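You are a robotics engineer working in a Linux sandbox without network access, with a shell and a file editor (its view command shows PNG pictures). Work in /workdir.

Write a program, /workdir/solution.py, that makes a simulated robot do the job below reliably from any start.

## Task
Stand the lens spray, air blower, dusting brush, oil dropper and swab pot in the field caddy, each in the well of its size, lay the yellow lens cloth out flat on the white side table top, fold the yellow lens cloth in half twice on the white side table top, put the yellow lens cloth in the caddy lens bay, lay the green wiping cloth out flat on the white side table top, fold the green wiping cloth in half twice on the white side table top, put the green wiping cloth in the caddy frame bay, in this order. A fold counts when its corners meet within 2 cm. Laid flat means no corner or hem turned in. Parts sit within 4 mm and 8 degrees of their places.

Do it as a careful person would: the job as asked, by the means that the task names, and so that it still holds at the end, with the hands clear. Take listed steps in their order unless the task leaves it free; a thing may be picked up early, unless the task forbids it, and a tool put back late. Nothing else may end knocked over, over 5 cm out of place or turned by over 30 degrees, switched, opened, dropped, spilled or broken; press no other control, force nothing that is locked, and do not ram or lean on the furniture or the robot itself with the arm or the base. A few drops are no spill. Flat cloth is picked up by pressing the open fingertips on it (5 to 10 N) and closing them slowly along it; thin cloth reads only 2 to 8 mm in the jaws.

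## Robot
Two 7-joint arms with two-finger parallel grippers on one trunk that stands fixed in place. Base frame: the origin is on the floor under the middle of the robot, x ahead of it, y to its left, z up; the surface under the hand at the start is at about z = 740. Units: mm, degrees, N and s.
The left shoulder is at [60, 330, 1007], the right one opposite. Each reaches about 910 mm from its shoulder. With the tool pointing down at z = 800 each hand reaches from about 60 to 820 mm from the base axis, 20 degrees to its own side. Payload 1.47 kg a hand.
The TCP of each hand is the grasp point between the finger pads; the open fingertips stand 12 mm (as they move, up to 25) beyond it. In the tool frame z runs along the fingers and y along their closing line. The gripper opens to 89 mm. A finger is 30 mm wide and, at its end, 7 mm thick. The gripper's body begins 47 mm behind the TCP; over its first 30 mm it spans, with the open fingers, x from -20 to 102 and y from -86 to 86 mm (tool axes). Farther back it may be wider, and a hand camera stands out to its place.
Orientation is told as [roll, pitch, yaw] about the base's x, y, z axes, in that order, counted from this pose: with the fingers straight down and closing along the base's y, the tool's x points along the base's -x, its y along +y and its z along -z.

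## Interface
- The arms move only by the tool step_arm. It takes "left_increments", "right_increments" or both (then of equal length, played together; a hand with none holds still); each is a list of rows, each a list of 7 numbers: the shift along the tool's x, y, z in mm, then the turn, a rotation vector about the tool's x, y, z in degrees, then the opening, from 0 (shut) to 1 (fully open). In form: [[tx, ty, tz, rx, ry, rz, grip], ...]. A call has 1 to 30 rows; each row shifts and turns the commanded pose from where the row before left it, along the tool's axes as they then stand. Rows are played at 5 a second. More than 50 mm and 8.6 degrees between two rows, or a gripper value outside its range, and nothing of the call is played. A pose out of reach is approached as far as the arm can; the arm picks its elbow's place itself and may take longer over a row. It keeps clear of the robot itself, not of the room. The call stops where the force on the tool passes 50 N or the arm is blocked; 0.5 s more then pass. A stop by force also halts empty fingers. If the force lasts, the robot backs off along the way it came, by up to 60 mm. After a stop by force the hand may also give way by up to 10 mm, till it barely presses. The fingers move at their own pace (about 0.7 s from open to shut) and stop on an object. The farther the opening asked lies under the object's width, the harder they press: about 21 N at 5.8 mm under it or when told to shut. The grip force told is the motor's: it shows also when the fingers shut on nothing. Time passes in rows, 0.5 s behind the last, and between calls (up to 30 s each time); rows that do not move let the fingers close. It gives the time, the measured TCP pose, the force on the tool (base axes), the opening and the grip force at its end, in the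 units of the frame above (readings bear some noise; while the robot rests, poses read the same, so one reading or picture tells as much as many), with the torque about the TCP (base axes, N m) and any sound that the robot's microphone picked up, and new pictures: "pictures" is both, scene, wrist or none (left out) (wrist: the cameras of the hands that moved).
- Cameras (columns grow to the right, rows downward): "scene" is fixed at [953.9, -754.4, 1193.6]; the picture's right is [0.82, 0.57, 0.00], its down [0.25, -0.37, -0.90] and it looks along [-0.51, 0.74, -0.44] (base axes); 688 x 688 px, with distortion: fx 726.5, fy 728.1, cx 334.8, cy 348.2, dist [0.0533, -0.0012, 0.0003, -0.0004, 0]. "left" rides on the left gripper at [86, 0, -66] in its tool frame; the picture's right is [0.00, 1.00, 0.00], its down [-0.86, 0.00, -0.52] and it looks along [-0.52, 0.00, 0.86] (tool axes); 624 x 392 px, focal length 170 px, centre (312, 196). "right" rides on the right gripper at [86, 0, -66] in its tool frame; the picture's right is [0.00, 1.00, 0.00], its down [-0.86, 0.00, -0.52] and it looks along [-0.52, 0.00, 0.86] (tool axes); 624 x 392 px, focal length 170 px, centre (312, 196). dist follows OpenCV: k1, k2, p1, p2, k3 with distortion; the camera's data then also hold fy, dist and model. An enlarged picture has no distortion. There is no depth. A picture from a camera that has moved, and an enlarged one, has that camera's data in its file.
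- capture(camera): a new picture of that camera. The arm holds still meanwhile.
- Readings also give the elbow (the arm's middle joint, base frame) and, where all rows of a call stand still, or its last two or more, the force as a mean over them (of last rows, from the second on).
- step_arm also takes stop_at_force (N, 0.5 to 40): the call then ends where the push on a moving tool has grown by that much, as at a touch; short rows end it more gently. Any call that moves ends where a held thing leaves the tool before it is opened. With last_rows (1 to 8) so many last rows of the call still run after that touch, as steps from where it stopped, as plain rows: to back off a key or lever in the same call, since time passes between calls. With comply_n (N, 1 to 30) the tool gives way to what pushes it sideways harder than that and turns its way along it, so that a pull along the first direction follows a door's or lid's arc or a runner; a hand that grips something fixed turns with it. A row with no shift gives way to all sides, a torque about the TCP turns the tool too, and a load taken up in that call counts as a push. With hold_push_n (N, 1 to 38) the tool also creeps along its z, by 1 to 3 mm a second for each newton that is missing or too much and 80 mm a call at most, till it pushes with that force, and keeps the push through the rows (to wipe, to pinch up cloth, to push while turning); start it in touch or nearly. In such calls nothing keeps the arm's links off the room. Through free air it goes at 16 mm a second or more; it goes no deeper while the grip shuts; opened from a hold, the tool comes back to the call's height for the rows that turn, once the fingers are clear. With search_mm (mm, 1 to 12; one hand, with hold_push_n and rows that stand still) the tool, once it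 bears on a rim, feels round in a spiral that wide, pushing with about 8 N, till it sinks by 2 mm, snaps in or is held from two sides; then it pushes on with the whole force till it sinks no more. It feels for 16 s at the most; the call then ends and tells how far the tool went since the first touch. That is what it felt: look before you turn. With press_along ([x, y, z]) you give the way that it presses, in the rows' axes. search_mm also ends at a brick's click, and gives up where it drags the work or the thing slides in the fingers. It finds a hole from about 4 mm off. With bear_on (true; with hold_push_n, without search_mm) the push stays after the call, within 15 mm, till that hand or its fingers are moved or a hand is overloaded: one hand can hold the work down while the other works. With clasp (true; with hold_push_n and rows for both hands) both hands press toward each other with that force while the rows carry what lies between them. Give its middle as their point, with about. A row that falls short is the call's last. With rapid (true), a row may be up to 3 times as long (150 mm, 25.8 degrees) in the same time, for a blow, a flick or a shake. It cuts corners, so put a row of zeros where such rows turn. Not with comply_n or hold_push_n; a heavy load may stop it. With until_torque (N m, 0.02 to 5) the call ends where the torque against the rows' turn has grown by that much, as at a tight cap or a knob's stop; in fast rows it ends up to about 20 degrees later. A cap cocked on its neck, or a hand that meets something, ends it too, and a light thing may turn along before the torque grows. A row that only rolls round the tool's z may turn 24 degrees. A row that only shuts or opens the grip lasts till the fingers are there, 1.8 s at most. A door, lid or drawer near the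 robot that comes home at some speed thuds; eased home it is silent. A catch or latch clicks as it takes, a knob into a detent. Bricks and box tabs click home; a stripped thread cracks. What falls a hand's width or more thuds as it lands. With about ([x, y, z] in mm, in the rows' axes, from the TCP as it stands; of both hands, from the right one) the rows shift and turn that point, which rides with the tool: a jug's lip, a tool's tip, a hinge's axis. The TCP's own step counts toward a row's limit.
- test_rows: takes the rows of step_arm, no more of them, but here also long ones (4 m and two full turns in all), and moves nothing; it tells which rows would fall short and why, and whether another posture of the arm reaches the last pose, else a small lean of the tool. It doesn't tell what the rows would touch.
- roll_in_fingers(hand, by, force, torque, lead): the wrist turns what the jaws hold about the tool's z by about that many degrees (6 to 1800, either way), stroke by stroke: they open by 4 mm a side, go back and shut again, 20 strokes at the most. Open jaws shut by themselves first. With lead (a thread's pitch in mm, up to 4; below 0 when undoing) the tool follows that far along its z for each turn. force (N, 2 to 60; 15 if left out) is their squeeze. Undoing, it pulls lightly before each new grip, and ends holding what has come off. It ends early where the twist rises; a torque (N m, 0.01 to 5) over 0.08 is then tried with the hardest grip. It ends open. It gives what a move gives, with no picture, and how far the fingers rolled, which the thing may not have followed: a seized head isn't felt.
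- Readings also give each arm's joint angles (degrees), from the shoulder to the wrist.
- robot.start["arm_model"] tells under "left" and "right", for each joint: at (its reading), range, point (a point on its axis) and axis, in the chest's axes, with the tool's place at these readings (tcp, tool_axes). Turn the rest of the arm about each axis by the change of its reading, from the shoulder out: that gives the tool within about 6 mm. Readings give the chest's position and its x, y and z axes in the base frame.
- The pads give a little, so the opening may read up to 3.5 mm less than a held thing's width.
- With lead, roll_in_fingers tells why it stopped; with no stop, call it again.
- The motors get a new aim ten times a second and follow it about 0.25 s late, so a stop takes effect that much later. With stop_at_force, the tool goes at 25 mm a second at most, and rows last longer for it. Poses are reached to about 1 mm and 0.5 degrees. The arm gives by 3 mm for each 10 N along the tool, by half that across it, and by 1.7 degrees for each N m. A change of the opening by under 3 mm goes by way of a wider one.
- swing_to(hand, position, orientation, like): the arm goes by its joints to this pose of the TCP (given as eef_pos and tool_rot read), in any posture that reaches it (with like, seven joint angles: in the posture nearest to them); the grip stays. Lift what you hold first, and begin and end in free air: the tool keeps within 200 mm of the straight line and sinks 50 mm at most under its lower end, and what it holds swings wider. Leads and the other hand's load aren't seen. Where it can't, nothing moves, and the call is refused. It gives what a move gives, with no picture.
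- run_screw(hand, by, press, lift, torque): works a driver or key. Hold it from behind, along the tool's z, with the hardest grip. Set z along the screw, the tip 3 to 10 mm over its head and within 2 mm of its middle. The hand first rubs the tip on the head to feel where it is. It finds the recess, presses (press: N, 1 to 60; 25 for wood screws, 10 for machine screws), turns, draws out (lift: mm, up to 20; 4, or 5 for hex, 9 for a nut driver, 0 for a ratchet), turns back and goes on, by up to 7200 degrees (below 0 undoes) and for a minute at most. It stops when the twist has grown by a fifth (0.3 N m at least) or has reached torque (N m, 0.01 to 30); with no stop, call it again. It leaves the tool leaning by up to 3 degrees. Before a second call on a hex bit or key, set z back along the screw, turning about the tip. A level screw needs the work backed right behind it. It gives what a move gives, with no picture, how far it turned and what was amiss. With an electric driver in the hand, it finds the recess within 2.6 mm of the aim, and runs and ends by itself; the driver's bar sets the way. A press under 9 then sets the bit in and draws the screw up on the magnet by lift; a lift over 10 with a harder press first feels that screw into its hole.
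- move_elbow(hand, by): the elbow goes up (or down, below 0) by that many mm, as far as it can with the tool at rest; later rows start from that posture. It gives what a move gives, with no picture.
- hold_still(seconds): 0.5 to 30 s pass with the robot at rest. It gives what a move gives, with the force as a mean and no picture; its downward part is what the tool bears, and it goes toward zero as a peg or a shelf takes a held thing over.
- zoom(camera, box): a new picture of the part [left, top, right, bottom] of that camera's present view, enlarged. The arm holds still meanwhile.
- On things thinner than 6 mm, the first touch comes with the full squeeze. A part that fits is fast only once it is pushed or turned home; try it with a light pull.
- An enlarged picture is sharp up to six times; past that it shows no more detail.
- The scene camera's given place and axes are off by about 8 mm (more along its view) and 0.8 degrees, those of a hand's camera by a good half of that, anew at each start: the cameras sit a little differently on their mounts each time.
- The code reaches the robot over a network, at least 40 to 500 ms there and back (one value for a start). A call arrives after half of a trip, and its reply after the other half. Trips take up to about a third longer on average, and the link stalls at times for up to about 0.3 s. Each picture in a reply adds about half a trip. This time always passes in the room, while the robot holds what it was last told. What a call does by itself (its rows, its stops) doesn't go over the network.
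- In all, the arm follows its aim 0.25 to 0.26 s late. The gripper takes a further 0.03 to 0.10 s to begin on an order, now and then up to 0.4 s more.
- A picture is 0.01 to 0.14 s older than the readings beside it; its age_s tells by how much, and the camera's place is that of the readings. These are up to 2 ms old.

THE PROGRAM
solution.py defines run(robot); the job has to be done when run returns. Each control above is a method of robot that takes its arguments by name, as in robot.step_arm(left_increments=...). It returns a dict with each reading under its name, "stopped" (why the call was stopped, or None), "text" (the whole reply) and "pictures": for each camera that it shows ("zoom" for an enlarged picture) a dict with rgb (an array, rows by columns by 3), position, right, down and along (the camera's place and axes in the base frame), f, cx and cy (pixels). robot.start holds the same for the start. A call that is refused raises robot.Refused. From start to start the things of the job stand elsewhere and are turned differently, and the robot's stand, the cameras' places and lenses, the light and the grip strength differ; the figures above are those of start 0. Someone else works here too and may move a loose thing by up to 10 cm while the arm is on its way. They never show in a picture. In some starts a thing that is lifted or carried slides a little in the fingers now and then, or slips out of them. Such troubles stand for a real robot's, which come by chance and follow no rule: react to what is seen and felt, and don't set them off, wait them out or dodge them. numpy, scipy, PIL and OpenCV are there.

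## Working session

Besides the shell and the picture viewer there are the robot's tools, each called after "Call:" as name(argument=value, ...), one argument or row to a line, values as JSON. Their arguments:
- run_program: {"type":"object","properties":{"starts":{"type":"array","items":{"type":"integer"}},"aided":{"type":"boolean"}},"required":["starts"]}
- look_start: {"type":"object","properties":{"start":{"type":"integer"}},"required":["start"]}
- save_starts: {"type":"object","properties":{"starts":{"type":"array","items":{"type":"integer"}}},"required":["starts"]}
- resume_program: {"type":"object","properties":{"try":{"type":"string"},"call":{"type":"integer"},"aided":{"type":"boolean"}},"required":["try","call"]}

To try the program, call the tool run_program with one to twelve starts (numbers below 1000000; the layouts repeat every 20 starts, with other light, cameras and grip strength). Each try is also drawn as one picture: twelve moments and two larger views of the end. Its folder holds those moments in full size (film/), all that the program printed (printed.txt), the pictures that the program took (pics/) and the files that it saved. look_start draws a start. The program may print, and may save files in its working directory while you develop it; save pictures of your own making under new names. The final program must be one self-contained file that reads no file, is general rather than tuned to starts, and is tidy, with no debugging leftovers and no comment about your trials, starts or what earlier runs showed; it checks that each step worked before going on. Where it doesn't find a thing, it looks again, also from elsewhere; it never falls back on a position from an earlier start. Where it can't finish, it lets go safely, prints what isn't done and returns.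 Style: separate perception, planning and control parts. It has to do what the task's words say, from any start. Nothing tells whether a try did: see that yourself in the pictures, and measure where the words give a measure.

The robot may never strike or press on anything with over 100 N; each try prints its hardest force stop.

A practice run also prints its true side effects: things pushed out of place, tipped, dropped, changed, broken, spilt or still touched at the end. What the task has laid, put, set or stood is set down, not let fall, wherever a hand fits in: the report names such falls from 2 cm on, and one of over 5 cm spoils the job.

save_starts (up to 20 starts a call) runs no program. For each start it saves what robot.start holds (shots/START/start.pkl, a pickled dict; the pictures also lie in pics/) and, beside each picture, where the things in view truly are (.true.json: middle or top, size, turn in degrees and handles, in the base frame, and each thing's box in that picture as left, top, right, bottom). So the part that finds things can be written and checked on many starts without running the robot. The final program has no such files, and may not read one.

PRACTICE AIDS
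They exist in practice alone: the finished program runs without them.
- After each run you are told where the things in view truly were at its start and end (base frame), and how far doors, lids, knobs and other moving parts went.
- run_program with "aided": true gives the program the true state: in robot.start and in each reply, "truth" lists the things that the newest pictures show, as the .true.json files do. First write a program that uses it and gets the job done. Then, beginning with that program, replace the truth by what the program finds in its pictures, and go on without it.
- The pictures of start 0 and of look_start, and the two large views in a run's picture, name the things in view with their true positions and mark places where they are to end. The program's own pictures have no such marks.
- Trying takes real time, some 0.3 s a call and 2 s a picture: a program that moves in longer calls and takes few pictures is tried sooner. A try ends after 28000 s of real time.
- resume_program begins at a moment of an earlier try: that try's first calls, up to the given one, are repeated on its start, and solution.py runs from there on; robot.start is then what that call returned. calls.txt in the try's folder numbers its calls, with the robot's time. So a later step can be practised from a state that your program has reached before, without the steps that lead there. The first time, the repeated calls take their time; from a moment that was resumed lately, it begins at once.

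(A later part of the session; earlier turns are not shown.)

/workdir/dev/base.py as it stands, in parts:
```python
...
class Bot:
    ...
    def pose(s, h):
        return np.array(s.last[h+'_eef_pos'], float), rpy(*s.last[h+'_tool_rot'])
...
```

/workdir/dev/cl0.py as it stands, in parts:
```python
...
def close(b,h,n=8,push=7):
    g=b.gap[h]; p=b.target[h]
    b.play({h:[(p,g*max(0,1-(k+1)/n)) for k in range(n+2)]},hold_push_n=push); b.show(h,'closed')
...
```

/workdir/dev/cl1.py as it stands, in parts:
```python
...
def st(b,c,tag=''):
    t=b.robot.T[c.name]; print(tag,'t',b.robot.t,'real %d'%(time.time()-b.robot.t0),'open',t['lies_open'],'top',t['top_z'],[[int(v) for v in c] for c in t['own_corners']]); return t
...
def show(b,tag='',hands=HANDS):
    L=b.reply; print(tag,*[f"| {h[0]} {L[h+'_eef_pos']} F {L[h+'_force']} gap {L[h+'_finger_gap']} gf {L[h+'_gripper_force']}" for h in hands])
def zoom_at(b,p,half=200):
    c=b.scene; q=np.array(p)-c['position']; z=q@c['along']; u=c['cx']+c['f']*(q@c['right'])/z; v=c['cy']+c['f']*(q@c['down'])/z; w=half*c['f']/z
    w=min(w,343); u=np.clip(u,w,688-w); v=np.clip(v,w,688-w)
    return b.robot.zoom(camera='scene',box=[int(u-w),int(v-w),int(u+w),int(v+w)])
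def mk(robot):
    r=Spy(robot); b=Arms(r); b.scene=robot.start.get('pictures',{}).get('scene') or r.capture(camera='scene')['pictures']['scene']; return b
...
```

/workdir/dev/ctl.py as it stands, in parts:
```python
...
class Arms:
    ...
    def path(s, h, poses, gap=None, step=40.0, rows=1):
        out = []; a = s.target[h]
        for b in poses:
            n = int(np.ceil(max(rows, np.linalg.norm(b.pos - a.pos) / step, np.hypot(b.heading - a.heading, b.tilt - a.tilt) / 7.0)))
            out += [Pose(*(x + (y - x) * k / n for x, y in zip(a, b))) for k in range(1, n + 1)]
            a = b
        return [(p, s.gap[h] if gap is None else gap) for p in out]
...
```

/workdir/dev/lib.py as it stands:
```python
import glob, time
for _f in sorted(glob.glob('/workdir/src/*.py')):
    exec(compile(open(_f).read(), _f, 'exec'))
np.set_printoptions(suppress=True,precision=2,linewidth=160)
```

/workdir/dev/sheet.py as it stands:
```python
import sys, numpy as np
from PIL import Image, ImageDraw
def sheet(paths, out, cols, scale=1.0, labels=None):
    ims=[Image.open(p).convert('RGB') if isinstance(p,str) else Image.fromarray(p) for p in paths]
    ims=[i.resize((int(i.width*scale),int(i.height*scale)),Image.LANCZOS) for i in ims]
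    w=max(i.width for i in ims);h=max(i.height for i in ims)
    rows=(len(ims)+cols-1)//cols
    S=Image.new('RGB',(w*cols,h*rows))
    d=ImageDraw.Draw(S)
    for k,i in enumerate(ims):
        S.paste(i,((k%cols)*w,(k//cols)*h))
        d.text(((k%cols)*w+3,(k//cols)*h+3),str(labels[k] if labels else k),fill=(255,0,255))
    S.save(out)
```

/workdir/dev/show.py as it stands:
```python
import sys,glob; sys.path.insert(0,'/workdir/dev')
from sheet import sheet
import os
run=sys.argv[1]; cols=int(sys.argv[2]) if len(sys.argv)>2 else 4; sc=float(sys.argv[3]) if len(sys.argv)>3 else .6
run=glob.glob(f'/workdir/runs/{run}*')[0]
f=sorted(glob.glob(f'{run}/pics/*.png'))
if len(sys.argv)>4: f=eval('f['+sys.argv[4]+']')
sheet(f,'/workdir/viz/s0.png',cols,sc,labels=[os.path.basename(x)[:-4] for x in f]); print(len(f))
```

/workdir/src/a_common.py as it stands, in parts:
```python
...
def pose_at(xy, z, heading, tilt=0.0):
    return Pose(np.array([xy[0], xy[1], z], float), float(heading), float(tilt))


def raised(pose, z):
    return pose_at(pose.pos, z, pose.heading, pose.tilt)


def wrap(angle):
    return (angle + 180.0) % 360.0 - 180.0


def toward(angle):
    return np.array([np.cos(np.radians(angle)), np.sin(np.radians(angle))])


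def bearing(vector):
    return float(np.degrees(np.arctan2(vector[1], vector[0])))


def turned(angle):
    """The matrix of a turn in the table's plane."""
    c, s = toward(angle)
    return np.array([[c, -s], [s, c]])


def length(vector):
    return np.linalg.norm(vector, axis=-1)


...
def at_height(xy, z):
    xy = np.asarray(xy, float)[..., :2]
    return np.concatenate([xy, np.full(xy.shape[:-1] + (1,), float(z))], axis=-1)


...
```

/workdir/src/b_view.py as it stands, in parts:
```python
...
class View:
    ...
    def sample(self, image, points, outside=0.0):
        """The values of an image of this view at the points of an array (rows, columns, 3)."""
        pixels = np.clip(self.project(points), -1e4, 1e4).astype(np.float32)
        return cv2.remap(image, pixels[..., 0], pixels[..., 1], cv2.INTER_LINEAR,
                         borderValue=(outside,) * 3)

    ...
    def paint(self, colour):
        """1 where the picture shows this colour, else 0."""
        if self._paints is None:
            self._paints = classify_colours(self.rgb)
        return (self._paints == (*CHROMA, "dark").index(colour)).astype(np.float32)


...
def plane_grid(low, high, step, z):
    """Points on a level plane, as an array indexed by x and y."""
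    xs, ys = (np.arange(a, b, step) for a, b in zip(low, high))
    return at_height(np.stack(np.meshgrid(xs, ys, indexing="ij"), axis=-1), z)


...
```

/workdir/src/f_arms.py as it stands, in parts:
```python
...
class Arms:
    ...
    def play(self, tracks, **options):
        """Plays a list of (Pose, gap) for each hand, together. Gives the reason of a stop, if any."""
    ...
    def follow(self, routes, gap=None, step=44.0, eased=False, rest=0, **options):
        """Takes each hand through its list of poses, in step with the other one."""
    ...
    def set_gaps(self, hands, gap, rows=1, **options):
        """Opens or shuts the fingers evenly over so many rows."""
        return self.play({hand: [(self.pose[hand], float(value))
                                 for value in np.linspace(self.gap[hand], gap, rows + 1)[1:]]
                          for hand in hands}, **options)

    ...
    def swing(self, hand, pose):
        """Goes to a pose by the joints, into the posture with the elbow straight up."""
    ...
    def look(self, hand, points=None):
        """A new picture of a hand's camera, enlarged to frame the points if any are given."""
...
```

```bash
cd /workdir; cat dev/items0.py dev/base.py | head -200; ls runs/009_start5 runs/009_start5/pics; cat runs/009_start5/printed.txt; cat shots/5/pics/*scene*.true.json | head -120
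```

```text
from base import *
WELL={'lens spray':(128.3,0),'air blower':(192,43),'dusting brush':(128.3,60),'oil dropper':(128.3,-60),'swab pot':(192,-43)}
GR={'lens spray':(62,8,32),'air blower':(62,8,44),'dusting brush':(59,14,29),'oil dropper':(58,3,16),'swab pot':(75,5,50)}
def exact(b,h,p,R,tag=''):
    b.go(h,p,R)
    for k in range(3):
        q,Q=b.pose(h); e=q-p
        print('   ',tag,'err',e.round(1),round(np.linalg.norm(Rot.from_matrix(Q.T@R).as_rotvec(degrees=True)),1))
        if np.linalg.norm(e[:2])<.35: break
        b.go(h,p,R,n=2)
def place_all(b,T,azs={}):
    h='right'; cad=np.array(T['field caddy']['centre'])
    p,R=b.pose(h)
    b.go(h,[p[0],p[1],980],ori(100,15)); b.go(h,[p[0],p[1],960],ori(40,30))
    for n in WELL:
        c=np.array(T[n]['centre'][:2]); hh,ah,d=GR[n]
        az=azs.get(n,np.degrees(np.arctan2(c[1]+330,c[0]-60))); u=np.array([np.cos(np.radians(az)),np.sin(np.radians(az))])
        R=ori(az,30); g=np.r_[c-ah*u,740+hh]
        b.go(h,[g[0],g[1],930],R,(d+20)/89)
        exact(b,h,g,R,'pick')
        b.go(h,g,R,0,n=4); b.show(h,n+' grasp')
        b.go(h,[g[0],g[1],940],R,pictures='wrist'); b.show(h,'lift')
        w=cad[:2]+WELL[n]; az=-3 if n=='air blower' else 10; u=np.array([np.cos(np.radians(az)),np.sin(np.radians(az))])
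        R=ori(az,30); g=np.r_[w-ah*u,744+hh]
        b.go(h,[g[0],g[1],930],R)
        exact(b,h,g+[0,0,31],R,'well')
        b.go(h,g+[0,0,-3],R,step=5,stop_at_force=5); b.show(h,'down'); dz=b.pose(h)[0][2]-g[2]; print('   dz',dz)
        if dz>8:
            b.play(right=[[0,0,0,0,0,0,0]]*3,hold_push_n=8,search_mm=5,press_along=list(map(float,R.T@[0,0,-1]))); b.show(h,'search'); print([l for l in b.last['text'].split('\n') if not l.startswith(('left_','right_','chest'))])
        p,_=b.pose(h)
        b.go(h,p,R,(d+8)/89,n=3); b.go(h,[p[0],p[1],930],R,pictures='wrist')
        print(n,truth(b.last,n))
import numpy as np, cv2, time, pickle, os, sys
from scipy.spatial.transform import Rotation as Rot
R0 = np.diag([-1.0, 1.0, -1.0])
def rpy(r, p, y):
    return Rot.from_euler('xyz', [r, p, y], degrees=True).as_matrix() @ R0
def to_rpy(R):
    return Rot.from_matrix(R @ R0).as_euler('xyz', degrees=True)
class Bot:
    def __init__(s, robot):
        s.r = robot; s.last = robot.start
        s.grip = {h: min(1, robot.start[h+'_finger_gap']/89) for h in ('left','right')}
    def pose(s, h):
        return np.array(s.last[h+'_eef_pos'], float), rpy(*s.last[h+'_tool_rot'])
    def rows(s, h, wps, step=40, ang=8):
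        p, R = s.pose(h); out = []; g = s.grip[h]
        for w in wps:
            q, Q = np.array(w[0], float), (R if w[1] is None else w[1])
            g1 = g if len(w) < 3 or w[2] is None else w[2]
            rv = Rot.from_matrix(R.T @ Q).as_rotvec(degrees=True)
            n = max(1, int(np.ceil(max(np.linalg.norm(q-p)/step, np.linalg.norm(rv)/ang))))
            if len(w) > 3: n = max(n, w[3])
            d = (q-p)/n; dR = Rot.from_rotvec(rv/n, degrees=True).as_matrix()
            for k in range(n):
                out.append([*map(float, R.T @ d), *map(float, rv/n), float(g+(g1-g)*(k+1)/n)])
                R = R @ dR
            p = q; g = g1
        s.grip[h] = g
        return out
    def play(s, left=None, right=None, **kw):
        n = max(len(left or []), len(right or []))
        for rows in (left, right):
            while rows and len(rows) < n: rows.append([0]*6+[rows[-1][6]])
        for i in range(0, n, 30):
            a = {}
            if left: a['left_increments'] = left[i:i+30]
            if right: a['right_increments'] = right[i:i+30]
            s.last = s.r.step_arm(**a, **kw)
            if s.last['stopped']: print('stopped:', s.last['stopped']); break
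        return s.last
    def go(s, h, p, R=None, g=None, step=40, n=1, **kw):
        return s.play(**{h: s.rows(h, [(p, R, g, n)], step)}, **kw)
    def show(s, h, tag=''):
        L = s.last
        print(tag, h, 't', L['t'], L[h+'_eef_pos'], L[h+'_tool_rot'], 'F', L[h+'_force'], 'gap', L[h+'_finger_gap'], 'gf', L[h+'_gripper_force'])
def truth(rep, name):
    for t in rep.get('truth', []):
        if t['name'] == name: return t
def ori(az, tilt=0.0):
    """tool x (camera side) toward azimuth az; fingers lean toward az by tilt"""
    return Rot.from_euler('z', az, degrees=True).as_matrix() @ Rot.from_euler('y', -tilt, degrees=True).as_matrix() @ np.diag([1.,-1.,-1.])
runs/009_start5:
calls.txt
film
film.png
pics
printed.txt
solution.py

runs/009_start5/pics:
103_scene.json
103_scene.png
123_zoom.json
123_zoom.png
130_zoom.json
130_zoom.png
132_zoom.json
132_zoom.png
138_zoom.json
138_zoom.png
   > taken
[24, 19.2, 14.4, 9.6, 4.8, 0, 0, 0] | r [399.5, -250.6, 949.1] F [0.3, -0.3, 0.4] gap 0.1 gf 23.0
[0] | r [399.5, -250.6, 949.1] F [-0.5, -0.3, -0.2] gap 0.1 gf 22.4
[30, 26.25, 22.5, 18.75, 15, 11.25, 7.5, 3.75, 0, 0, 0] | r [400.3, -249.7, 949.0] F [0.5, 0.1, 0.4] gap 0.1 gf 22.8
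[30, 20, 10, 0, 0] | r [399.6, -250.1, 948.1] F [-0.2, -0.6, -0.9] gap 0.1 gf 22.3
[30, 8, 0, 0] | r [399.8, -250.3, 949.1] F [-0.3, 0.7, -1.2] gap 0.1 gf 22.0
pressed | l [473.2, 230.2, 767.0] F [-0.9, 0.0, 5.9] gap 25.9 gf 0.3
closed | l [473.9, 230.4, 766.5] F [-1.0, 0.0, 7.4] gap 1.5 gf 28.3
hang t 150.8 real 106 open 0.12 top 1107.0 [[665, 62, 817], [602, 71, 864], [600, 12, 1058], [590, 107, 949]]
hang | l [620.1, 59.7, 1125.4] F [-0.1, -0.9, -0.5] gap 1.5 gf 28.4 | r [399.8, -250.3, 949.1] F [-0.8, 0.8, 1.0] gap 0.1 gf 23.0
kite t 159.1 real 149 open 0.39 top 772.0 [[591, 95, 741], [518, 87, 741], [322, 6, 741], [431, 75, 741]]
[[325.0, 9.0], [441.0, 24.0], [493.0, 11.0], [555.0, -20.0], [607.0, 85.0], [563.0, 116.0], [458.0, 102.0], [317.0, 52.0]]
pair {'left': array([345.33,  37.13]), 'right': array([543.25,   9.77])} turn -82.12871567599115 side 1.0 w 199.79987168204642 {'left': 62.3047449208611, 'right': 21.53990009382491}
pressed | l [345.6, 36.1, 766.6] F [-0.1, 0.8, 6.6] gap 34.8 gf 1.4 | r [544.8, 11.8, 766.2] F [-1.0, -0.2, 5.8] gap 34.2 gf 0.2
closed | l [346.3, 35.8, 766.7] F [0.3, -0.3, 8.7] gap 1.7 gf 25.4 | r [545.9, 11.3, 766.9] F [-0.2, -1.0, 7.6] gap 6.5 gf 3.2
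hang t 175.6 real 262 open 0.21 top 1051.0 [[614, -80, 960], [612, 1, 921], [588, 186, 1041], [662, 130, 886]]
hang | l [621.2, 171.1, 1064.7] F [-0.2, 0.3, 0.0] gap 1.7 gf 25.5 | r [619.2, -31.5, 1064.6] F [-0.9, -0.2, 0.0] gap 1.7 gf 26.3
down t 179.6 real 300 open 0.56 top 764.0 [[396, -79, 741], [413, -3, 741], [276, 182, 743], [486, 113, 741]]
laid t 187.8 real 333 open 0.58 top 763.0 [[395, -78, 741], [415, 0, 741], [281, 192, 741], [487, 114, 741]]
............................................................................................................................................................................................................................................................................................................
{"time_s": 0.0, "things": [{"name": "dusting brush", "centre": [407.0, 149.0, 785.0], "size": [29.0, 29.0, 90.0], "yaw": 146.0, "tilt": 0, "foot_top_z": [740.0, 830.0], "box": [410, 314, 428, 371]}, {"name": "lens spray", "centre": [452.0, 12.0, 790.0], "size": [32.0, 32.0, 99.0], "yaw": 65.0, "tilt": 0, "foot_top_z": [740.0, 839.0], "box": [382, 342, 405, 411]}, {"name": "oil dropper", "centre": [306.0, -47.0, 772.0], "size": [16.0, 16.0, 64.0], "yaw": -72.0, "tilt": 0, "foot_top_z": [740.0, 804.0], "box": [285, 356, 297, 391]}, {"name": "air blower", "centre": [540.0, 40.0, 799.0], "size": [44.0, 44.0, 118.0], "yaw": -49.0, "tilt": 0, "foot_top_z": [740.0, 858.0], "box": [441, 339, 472, 421]}, {"name": "swab pot", "centre": [361.0, 44.0, 780.0], "size": [50.0, 50.0, 80.0], "yaw": 62.0, "tilt": 0, "foot_top_z": [740.0, 820.0], "box": [340, 330, 372, 390]}, {"name": "yellow lens cloth", "centre": [417.0, 313.0, 755.0], "corners": [[497.0, 216.0, 741.0], [422.0, 410.0, 759.0], [340.0, 347.0, 741.0], [454.0, 198.0, 745.0]], "top_z":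 782.0, "own_corners": [[340.0, 347.0, 741.0], [391.0, 320.0, 741.0], [497.0, 216.0, 741.0], [355.0, 313.0, 760.0]], "lies_open": 0.27, "box": [442, 308, 508, 368]}, {"name": "white side table top", "top": [560.0, 98.0, 740.0], "size": [763.0, 570.0], "yaw": -90.0}, {"name": "caddy lens bay", "top": [394.0, -177.0, 744.0], "size": [176.0, 162.0], "yaw": -90.0}, {"name": "green wiping cloth", "centre": [565.0, 322.0, 757.0], "corners": [[622.0, 262.0, 750.0], [564.0, 385.0, 746.0], [471.0, 347.0, 741.0], [559.0, 238.0, 763.0]], "top_z": 789.0, "own_corners": [[598.0, 371.0, 741.0], [621.0, 303.0, 742.0], [605.0, 305.0, 780.0], [471.0, 347.0, 741.0]], "lies_open": 0.26, "box": [506, 322, 598, 374]}, {"name": "caddy frame bay", "top": [559.0, -177.0, 744.0], "size": [176.0, 162.0], "yaw": -90.0}, {"name": "field caddy", "centre": [538.0, -177.0, 757.0], "size": [182.0, 456.0, 34.0], "yaw": -90.0, "tilt": 0, "foot_top_z": [740.0, 774.0], "box": [186, 385, 567, 580]}, {"name": "stub aerial", "centre": [495.0, -349.0, 795.0], "size": [13.0, 13.0, 50.0], "yaw": -90.0, "tilt": 0, "foot_top_z": [770.0, 820.0], "box": [242, 467, 254, 509]}, {"name": "stub aerial", "centre": [495.0, -393.0, 795.0], "size": [13.0, 13.0, 50.0], "yaw": -90.0, "tilt": 0, "foot_top_z": [770.0, 820.0], "box": [214, 483, 228, 526]}, {"name": "green key cap", "centre": [333.0, -365.0, 775.0], "size": [15.0, 15.0, 11.0], "yaw": -90.0, "tilt": 0, "foot_top_z": [770.0, 781.0], "box": [136, 459, 148, 473]}, {"name": "round cell", "centre": [435.0, -415.0, 781.0], "size": [65.0, 18.0, 18.0], "yaw": -90.0, "tilt": 0, "foot_top_z": [772.0, 790.0], "box": [143, 487, 195, 526]}, {"name": "round cell", "centre": [383.0, -415.0, 781.0], "size": [65.0, 18.0, 18.0], "yaw": -90.0, "tilt": 0, "foot_top_z": [772.0, 790.0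], "box": [112, 473, 164, 511]}]}
```

```bash
cd /workdir; python3 dev/show.py 009 3 0.7
```

```text
5
```

View /workdir/viz/s0.png

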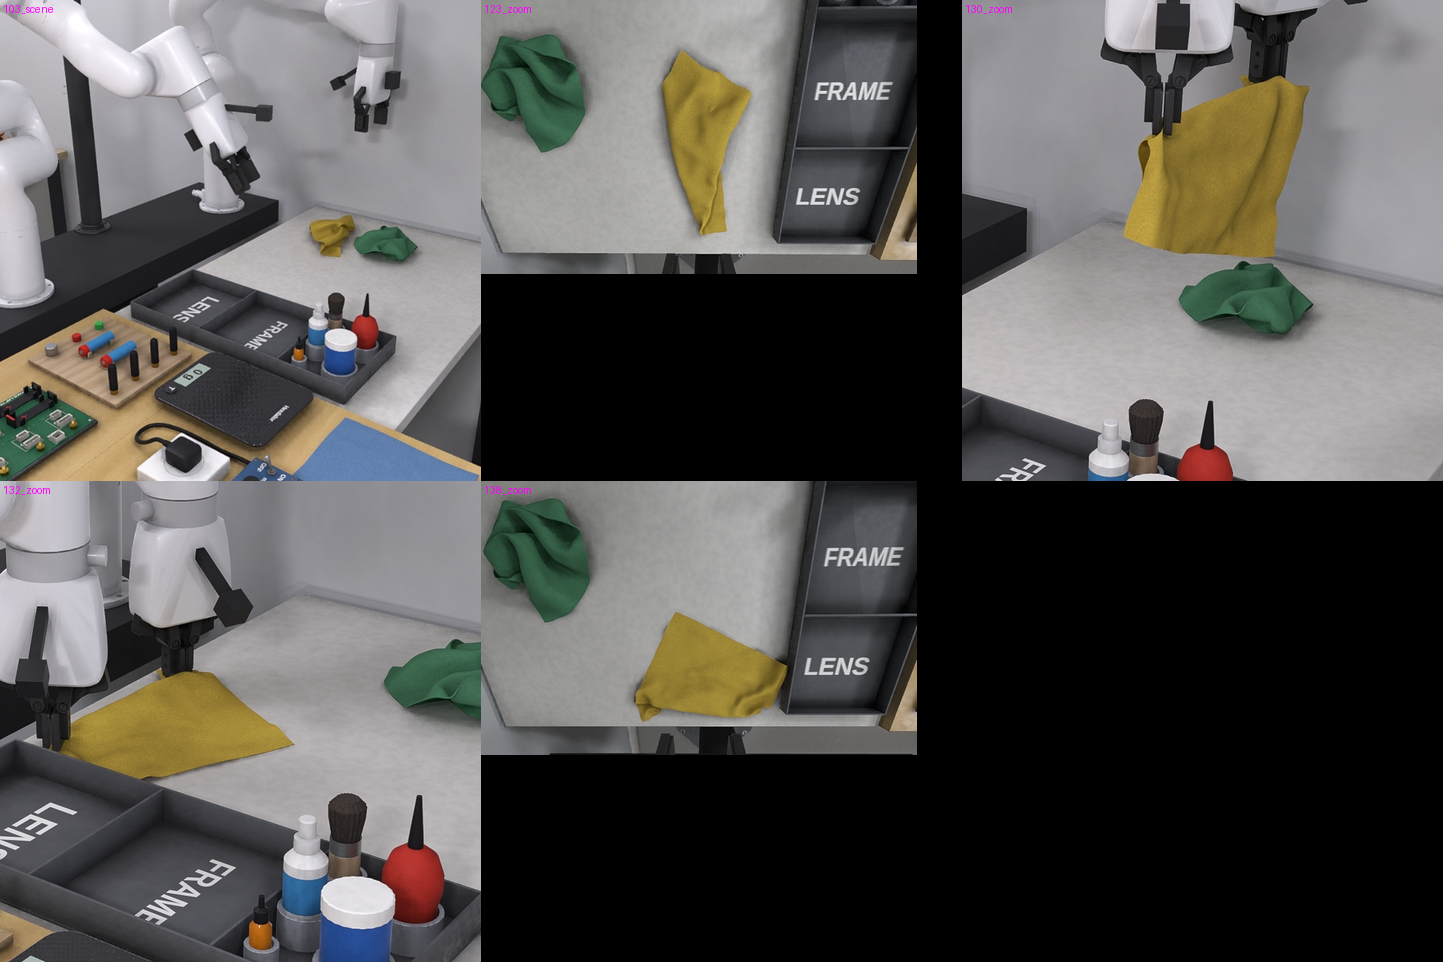

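```bash
cd /workdir; cat > dev/cl2.py <<'EOF'
from cl1 import *
import os
def variant(n):
    """a different number for each of several runs begun together"""
    for k in range(n):
        try: os.close(os.open(f'/tmp/variant_{k}',os.O_CREAT|os.O_EXCL)); return k
        except FileExistsError: pass
    return 0
class Shape:
    def __init__(s,v,c,xy,half=280,z=742):
        g=plane_grid(np.asarray(xy)-half,np.asarray(xy)+half,1.0,z); m=(v.sample(v.paint(c.colour),g)>.5).astype(np.uint8)
        cs,_=cv2.findContours(m,cv2.RETR_EXTERNAL,cv2.CHAIN_APPROX_NONE); c=max(cs,key=cv2.contourArea)
        m=np.zeros_like(m); cv2.drawContours(m,[c],0,1,-1)
        s.o=g[0,0,:2]; s.m=m>0; s.pts=g[s.m][:,:2]; s.mid=s.pts.mean(0); s.area=m.sum(); s.d=cv2.distanceTransform(m,cv2.DIST_L2,5)
        s.rim=c[:,0,::-1]+s.o
        s.poly=cv2.approxPolyDP(c,4,True)[:,0,::-1]+s.o
        s.hull=cv2.approxPolyDP(cv2.convexHull(c),6,True)[:,0,::-1]+s.o
        r=cv2.minAreaRect(s.rim.astype(np.float32)); s.box=cv2.boxPoints(r).astype(float); s.size=np.array(r[1])
    def depth(s,p):
        p=np.asarray(p)-s.o; return ndimage.map_coordinates(s.d,np.moveaxis(p.reshape(-1,2),-1,0),order=1).reshape(p.shape[:-1])
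    def spot(s,tip,ang,gap,margin=9):
        c=s.pts[length(s.pts-tip)<90]; u=toward(ang)*(gap/2+3.5)
        ok=(s.depth(c+u)>=margin)&(s.depth(c-u)>=margin); c=c[ok]; return c[np.argmin(length(c-tip))]
    def __repr__(s): return f'area {s.area} box {s.size.round()} hull {s.hull.astype(int).tolist()}'
def pinch2(b,grips,gap=26,push=7,n=5,drift=None):
    hs=list(grips)
    b.follow({h:[raised(b.pose[h],max(b.pose[h].pos[2],830)),raised(p,830),raised(p,p.pos[2] or 772)] for h,p in grips.items()},gap=gap)
    b.set_gaps(hs,gap,3,hold_push_n=push)
    gs=[*np.linspace(gap,8,n)[1:],0,0,0,0]
    b.play({h:[(b.pose[h]._replace(pos=b.pose[h].pos+(at_height(drift[h],0)*(gap-max(g,2))/2 if drift else 0)),g) for g in gs] for h in hs},hold_push_n=push); show(b,'closed',hs)
def release2(b,hs,gap=26,drift=None,up=50):
    b.play({h:[(b.pose[h]._replace(pos=b.pose[h].pos-(at_height(drift[h],0)*g/2 if drift else 0)),g) for g in [gap/3,gap*2/3,gap,gap]] for h in hs})
    b.follow({h:[raised(b.pose[h],b.pose[h].pos[2]+up)] for h in hs},step=25)
def see(b,c,xy,tag=''):
    b.follow({'right':[raised(b.pose['right'],880),pose_at([400,-230],930,10,10)],'left':[raised(b.pose['left'],880),pose_at(np.array(xy)-[73,0],1030,0,10)]},rest=1)
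    v=b.look('left',at_height(np.asarray(xy)+170*np.array([[1,1],[1,-1],[-1,1],[-1,-1]]),740)); st(b,c,tag); s=Shape(v,c,xy); print('  ',s); return s
def lay2(b,c,s,A,B,mid_y,x_near,x_far,L,gap=26,margin=9,zoom=True):
    """A for left, B for right"""
    ang=bearing(A-B); P={'left':s.spot(A,ang,gap,margin),'right':s.spot(B,ang,gap,margin)}
    turn=wrap(90-ang); mid=(P['left']+P['right'])/2; side=np.sign((turned(turn)@(s.mid-mid))[0])
    H=ang-90; drift={'left':-toward(ang),'right':toward(ang)}
    print('pair',P,'turn',turn,'side',side)
    pinch2(b,{h:pose_at(P[h],0,wrap(H)) for h in HANDS},gap=gap,drift=drift)
    P={h:b.pose[h].pos[:2] for h in HANDS}
    xe=x_near if side>0 else x_far; x0=xe+side*(L-10)
    def at(c,z,t): return {h:pose_at(np.array(c)+turned(t)@(P[h]-mid),z,wrap(H)+t) for h in HANDS}
    keys=[at(mid+(s.mid-mid)*.5,880,turn*.2),at(mid+(np.array([x0,mid_y])-mid)*.7,760+L,turn*.7),at([x0,mid_y],775+L,turn)]
    b.follow({h:[k[h] for k in keys] for h in HANDS},eased=True); st(b,c,'hang'); show(b,'hang')
    if zoom: zoom_at(b,[x0,mid_y,880],200)
    keys=[at([x0-side*15,mid_y],745+L,turn),at([xe,mid_y],772,turn)]
    b.follow({h:[k[h] for k in keys] for h in HANDS},eased=True)
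    if zoom: zoom_at(b,[450,mid_y,780],200)
    release2(b,HANDS,gap,{'left':np.array([0,-1.]),'right':np.array([0,1.])})
EOF
cat > solution.py <<'EOF'
import sys; sys.path.insert(0,'/workdir/dev')
from cl2 import *
def run(robot):
    k=variant(2); print('variant',k,time.time())
    b = mk(robot); h='left'
    b.swing(h,pose_at([430,250],1000,0,0))
    b.go('right',pose_at([400,-250],950,20,10),gap=24)
    pinch2(b,{h:pose_at([472,230],0,45)},gap=26)
    if k==0:
        b.go(h,pose_at([472,200],900,45),pose_at([620,60],1130,0,15),eased=True); st(b,Y,'hang')
        b.go(h,pose_at([590,60],1040,0,15),pose_at([360,60],775,0,0),eased=True); 
        release2(b,[h]); s=see(b,Y,[470,60],'kite')
        A=s.poly[np.argmin(s.poly[:,0])]; P=s.poly[np.argmin(s.poly[:,1]-.35*s.poly[:,0])]
        lay2(b,Y,s,A,P,90,360,540,260,gap=30,margin=12)
    else:
        b.go(h,pose_at([472,200],900,45),pose_at([440,-40],1130,0,15),eased=True); st(b,Y,'hang')
        b.go(h,pose_at([440,-30],1040,0,15),pose_at([420,230],775,0,0),eased=True); 
        release2(b,[h]); s=see(b,Y,[440,90],'kite')
        A=s.poly[np.argmax(s.poly[:,1])]; P=s.poly[np.argmin(s.poly[:,1]+.6*s.poly[:,0])]
        lay2(b,Y,s,A,P,90,360,540,260,gap=30,margin=12)
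    s=see(b,Y,[440,80],'second')
    best=None
    for i in range(len(s.hull)):
        p,q=s.hull[i],s.hull[(i+1)%len(s.hull)]
        if length(p-q)>170:
            sc=(p+q)[0]
            if best is None or sc>best[0]: best=(sc,p,q)
    _,A,B=best
    if A[1]<B[1]: A,B=B,A
    lay2(b,Y,s,A,B,70,360,550,260)
    s=see(b,Y,[440,70],'third'); print(time.time())
EOF
rm -f /tmp/variant_*
```

```text
(no output)
```

Call:
resume_program(
  try="004_start5",
  call=80,
  aided=true,
)

```text
start 5: the program ran to its end; ended at 183 s after 34 calls; force stops 0; side effects: none; picture: runs/010_start5/film.png
truly, at the start (base frame, mm): dusting brush middle [407.0, 149.0, 785.0], turned 146.0 degrees; lens spray middle [452.0, 12.0, 790.0], turned 65.0 degrees; oil dropper middle [306.0, -47.0, 772.0], turned -72.0 degrees; air blower middle [540.0, 40.0, 799.0], turned -49.0 degrees; swab pot middle [361.0, 44.0, 780.0], turned 62.0 degrees; yellow lens cloth middle [417.0, 313.0, 755.0], its own corners [[340.0, 347.0, 741.0], [391.0, 320.0, 741.0], [497.0, 216.0, 741.0], [355.0, 313.0, 760.0]], 27% lying open; white side table top top [560.0, 98.0, 740.0], turned -90.0 degrees; caddy lens bay top [394.0, -177.0, 744.0], turned -90.0 degrees; green wiping cloth middle [565.0, 322.0, 757.0], its own corners [[598.0, 371.0, 741.0], [621.0, 303.0, 742.0], [605.0, 305.0, 780.0], [471.0, 347.0, 741.0]], 26% lying open; caddy frame bay top [559.0, -177.0, 744.0], turned -90.0 degrees; field caddy middle [538.0, -177.0, 757.0], turned -90.0 degrees; stub aerial middle [495.0, -349.0, 795.0], turned -90.0 degrees; stub aerial middle [495.0, -393.0, 795.0], turned -90.0 degrees; green key cap middle [333.0, -365.0, 775.0], turned -90.0 degrees; round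 cell middle [435.0, -415.0, 781.0], turned -90.0 degrees; round cell middle [383.0, -415.0, 781.0], turned -90.0 degrees
truly, at the end (base frame, mm): dusting brush middle [665.0, -118.0, 789.0], turned 101.0 degrees; lens spray middle [665.0, -178.0, 793.0], turned 35.0 degrees; oil dropper middle [665.0, -237.0, 776.0], turned -111.0 degrees; air blower middle [729.0, -134.0, 803.0], turned -90.0 degrees; swab pot middle [729.0, -220.0, 784.0], turned 22.0 degrees; yellow lens cloth middle [452.0, 57.0, 749.0], its own corners [[501.0, 42.0, 741.0], [401.0, -50.0, 741.0], [316.0, 153.0, 743.0], [567.0, 147.0, 741.0]], 61% lying open; white side table top top [560.0, 98.0, 740.0], turned -90.0 degrees; caddy lens bay top [394.0, -177.0, 744.0], turned -90.0 degrees; green wiping cloth middle [564.0, 322.0, 757.0], its own corners [[598.0, 371.0, 741.0], [621.0, 303.0, 742.0], [605.0, 305.0, 780.0], [471.0, 341.0, 741.0]], 26% lying open; caddy frame bay top [559.0, -177.0, 744.0], turned -90.0 degrees; stub aerial middle [495.0, -349.0, 795.0], turned -90.0 degrees; green key cap middle [333.0, -365.0, 775.0], turned -90.0 degrees; stub aerial middle [495.0, -393.0, 795.0], turned -90.0 degrees; round cell middle [383.0, -415.0, 781.0], turned -90.0 degrees; field caddy middle [538.0, -177.0, 757.0], turned -90.0 degrees; round cell middle [435.0, -415.0, 781.0], turned -90.0 degrees
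variant 0 1797920832.4914315
   > taken
closed | l [471.9, 229.2, 766.6] F [0.1, 0.0, 5.1] gap 1.8 gf 22.3
hang t 137.3 real 72 open 0.13 top 1107.0 [[655, 70, 819], [599, 75, 867], [606, 25, 1046], [611, 105, 946]]
kite t 145.9 real 119 open 0.42 top 771.0 [[588, 87, 741], [518, 85, 741], [328, -15, 741], [457, 97, 741]]
   area 25038 box [292. 125.] hull [[331, -13], [327, 53], [383, 86], [473, 114], [577, 133], [589, 127], [609, 86], [555, 2]]
pair {'left': array([355.,  41.]), 'right': array([535.,  21.])} turn -77.39139320663378 side 1.0
closed | l [369.0, 36.8, 766.3] F [-1.9, 0.6, 6.7] gap 1.9 gf 24.1 | r [525.0, 23.0, 766.7] F [1.2, -0.8, 7.6] gap 2.0 gf 8.7
hang t 157.2 real 189 open 0.23 top 1020.0 [[615, 5, 885], [608, -1, 914], [544, 180, 1000], [647, 175, 875]]
hang | l [599.7, 165.9, 1031.6] F [0.1, 0.1, 0.0] gap 1.9 gf 23.9 | r [618.4, 9.1, 1029.3] F [-0.2, 1.1, 0.3] gap 2.0 gf 8.1
second t 165.6 real 240 open 0.57 top 766.0 [[467, 4, 745], [433, 11, 741], [285, 171, 741], [521, 159, 741]]
   area 34483 box [228. 223.] hull [[294, 169], [345, 189], [432, 189], [516, 154], [483, -28], [419, -40], [345, -20]]
pair {'left': array([497., 138.]), 'right': array([477.,  -5.])} turn 10.277140581412425 side -1.0
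closed | l [497.7, 128.1, 765.9] F [-0.5, 2.2, 8.9] gap 1.0 gf 20.2 | r [479.8, 5.7, 766.3] F [-0.5, -0.9, 6.1] gap 1.6 gf 22.6
hang t 174.8 real 291 open 0.16 top 1015.0 [[298, 20, 953], [272, -20, 813], [267, 152, 792], [318, 158, 1001]]
hang | l [299.1, 131.1, 1031.5] F [0.1, -0.4, -0.4] gap 1.0 gf 20.5 | r [304.7, 9.0, 1032.1] F [-0.6, -0.3, 0.1] gap 1.6 gf 22.7
third t 183.3 real 330 open 0.61 top 772.0 [[501, 42, 741], [401, -50, 741], [316, 153, 743], [567, 147, 741]]
   area 37193 box [239. 207.] hull [[320, 148], [472, 163], [558, 144], [534, -2], [475, -42], [402, -49], [352, 20]]
1797921162.5476592
```

Call:
resume_program(
  try="004_start5",
  call=80,
  aided=true,
)

```text
start 5: the program ran to its end; ended at 184 s after 34 calls; force stops 0; side effects: none; picture: runs/011_start5/film.png
truly, at the start (base frame, mm): dusting brush middle [407.0, 149.0, 785.0], turned 146.0 degrees; lens spray middle [452.0, 12.0, 790.0], turned 65.0 degrees; oil dropper middle [306.0, -47.0, 772.0], turned -72.0 degrees; air blower middle [540.0, 40.0, 799.0], turned -49.0 degrees; swab pot middle [361.0, 44.0, 780.0], turned 62.0 degrees; yellow lens cloth middle [417.0, 313.0, 755.0], its own corners [[340.0, 347.0, 741.0], [391.0, 320.0, 741.0], [497.0, 216.0, 741.0], [355.0, 313.0, 760.0]], 27% lying open; white side table top top [560.0, 98.0, 740.0], turned -90.0 degrees; caddy lens bay top [394.0, -177.0, 744.0], turned -90.0 degrees; green wiping cloth middle [565.0, 322.0, 757.0], its own corners [[598.0, 371.0, 741.0], [621.0, 303.0, 742.0], [605.0, 305.0, 780.0], [471.0, 347.0, 741.0]], 26% lying open; caddy frame bay top [559.0, -177.0, 744.0], turned -90.0 degrees; field caddy middle [538.0, -177.0, 757.0], turned -90.0 degrees;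 stub aerial middle [495.0, -349.0, 795.0], turned -90.0 degrees; stub aerial middle [495.0, -393.0, 795.0], turned -90.0 degrees; green key cap middle [333.0, -365.0, 775.0], turned -90.0 degrees; round cell middle [435.0, -415.0, 781.0], turned -90.0 degrees; round cell middle [383.0, -415.0, 781.0], turned -90.0 degrees
truly, at the end (base frame, mm): dusting brush middle [665.0, -118.0, 789.0], turned 101.0 degrees; lens spray middle [665.0, -178.0, 793.0], turned 35.0 degrees; oil dropper middle [665.0, -237.0, 776.0], turned -111.0 degrees; air blower middle [729.0, -134.0, 803.0], turned -90.0 degrees; swab pot middle [729.0, -220.0, 784.0], turned 22.0 degrees; yellow lens cloth middle [418.0, 51.0, 748.0], its own corners [[419.0, -21.0, 754.0], [381.0, -20.0, 741.0], [335.0, 166.0, 745.0], [551.0, 88.0, 742.0]], 54% lying open; white side table top top [560.0, 98.0, 740.0], turned -90.0 degrees; caddy lens bay top [394.0, -177.0, 744.0], turned -90.0 degrees; green wiping cloth middle [564.0, 322.0, 757.0], its own corners [[598.0, 371.0, 741.0], [621.0, 303.0, 742.0], [605.0, 305.0, 780.0], [470.0, 341.0, 741.0]], 26% lying open; caddy frame bay top [559.0, -177.0, 744.0], turned -90.0 degrees; stub aerial middle [495.0, -349.0, 795.0], turned -90.0 degrees; green key cap middle [333.0, -365.0, 775.0], turned -90.0 degrees; stub aerial middle [495.0, -393.0, 795.0], turned -90.0 degrees; field caddy middle [538.0, -177.0, 757.0], turned -90.0 degrees; round cell middle [383.0, -415.0, 781.0], turned -90.0 degrees; round cell middle [435.0, -415.0, 781.0], turned -90.0 degrees
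variant 1 1797921213.24383
   > taken
closed | l [472.0, 229.2, 766.6] F [0.3, -0.1, 5.0] gap 2.0 gf 22.3
hang t 136.6 real 44 open 0.12 top 1111.0 [[498, -27, 820], [418, -24, 867], [407, -94, 1075], [418, 0, 947]]
kite t 145.5 real 83 open 0.42 top 773.0 [[472, 37, 741], [405, 20, 741], [333, 212, 741], [406, 133, 741]]
   area 25104 box [150. 262.] hull [[389, 243], [417, 226], [481, 146], [542, 48], [484, -8], [391, 14], [337, 204]]
pair {'left': array([390., 211.]), 'right': array([407.,  38.])} turn -0.5003870987922312 side 1.0
closed | l [391.3, 197.5, 766.2] F [0.3, 1.7, 7.4] gap 2.1 gf 4.5 | r [410.7, 51.3, 766.8] F [0.2, -2.3, 7.9] gap 1.4 gf 14.2
hang t 155.3 real 138 open 0.21 top 1022.0 [[616, 10, 896], [596, 14, 888], [548, 169, 1009], [623, 173, 852]]
hang | l [603.4, 161.7, 1030.2] F [0.9, 0.2, 0.7] gap 2.1 gf 4.1 | r [619.8, 18.3, 1029.9] F [0.1, -0.1, 0.1] gap 0.8 gf 14.1
second t 163.8 real 178 open 0.51 top 773.0 [[472, -12, 741], [433, 5, 741], [302, 170, 741], [514, 175, 742]]
   area 30708 box [188. 260.] hull [[312, 171], [369, 197], [511, 169], [528, 72], [489, -33], [447, -40], [385, -10], [308, 162]]
pair {'left': array([337., 155.]), 'right': array([401.,  14.])} turn -24.1168414554688 side 1.0
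closed | l [343.1, 144.6, 766.1] F [0.0, 1.7, 6.5] gap 1.9 gf 28.1 | r [397.9, 23.6, 766.9] F [0.1, -1.2, 7.0] gap 2.0 gf 20.2
hang t 175.0 real 239 open 0.21 top 1015.0 [[619, -7, 904], [559, 9, 887], [585, 146, 1000], [640, 110, 816]]
hang | l [610.9, 136.5, 1029.9] F [-0.8, -0.8, -0.4] gap 1.9 gf 27.7 | r [612.6, 4.1, 1027.7] F [1.0, -0.7, -0.2] gap 2.0 gf 20.5
third t 183.8 real 288 open 0.54 top 775.0 [[419, -21, 754], [381, -20, 741], [335, 166, 745], [551, 88, 742]]
   area 33042 box [223. 222.] hull [[342, 164], [415, 170], [453, 158], [546, 87], [511, 23], [441, -66], [373, -57], [342, -34]]
1797921501.5295434
```

```bash
cd /workdir; python3 - <<'EOF'
import sys,glob; sys.path.insert(0,'dev')
from sheet import sheet
import os
f=sorted(glob.glob('runs/010*/pics/*zoom.png'))+sorted(glob.glob('runs/011*/pics/*zoom.png'))
sheet(f,'viz/s0.png',4,.62,labels=[x[5:8]+os.path.basename(x)[:-4] for x in f]); print(len(f))
EOF
```

```text
14
```

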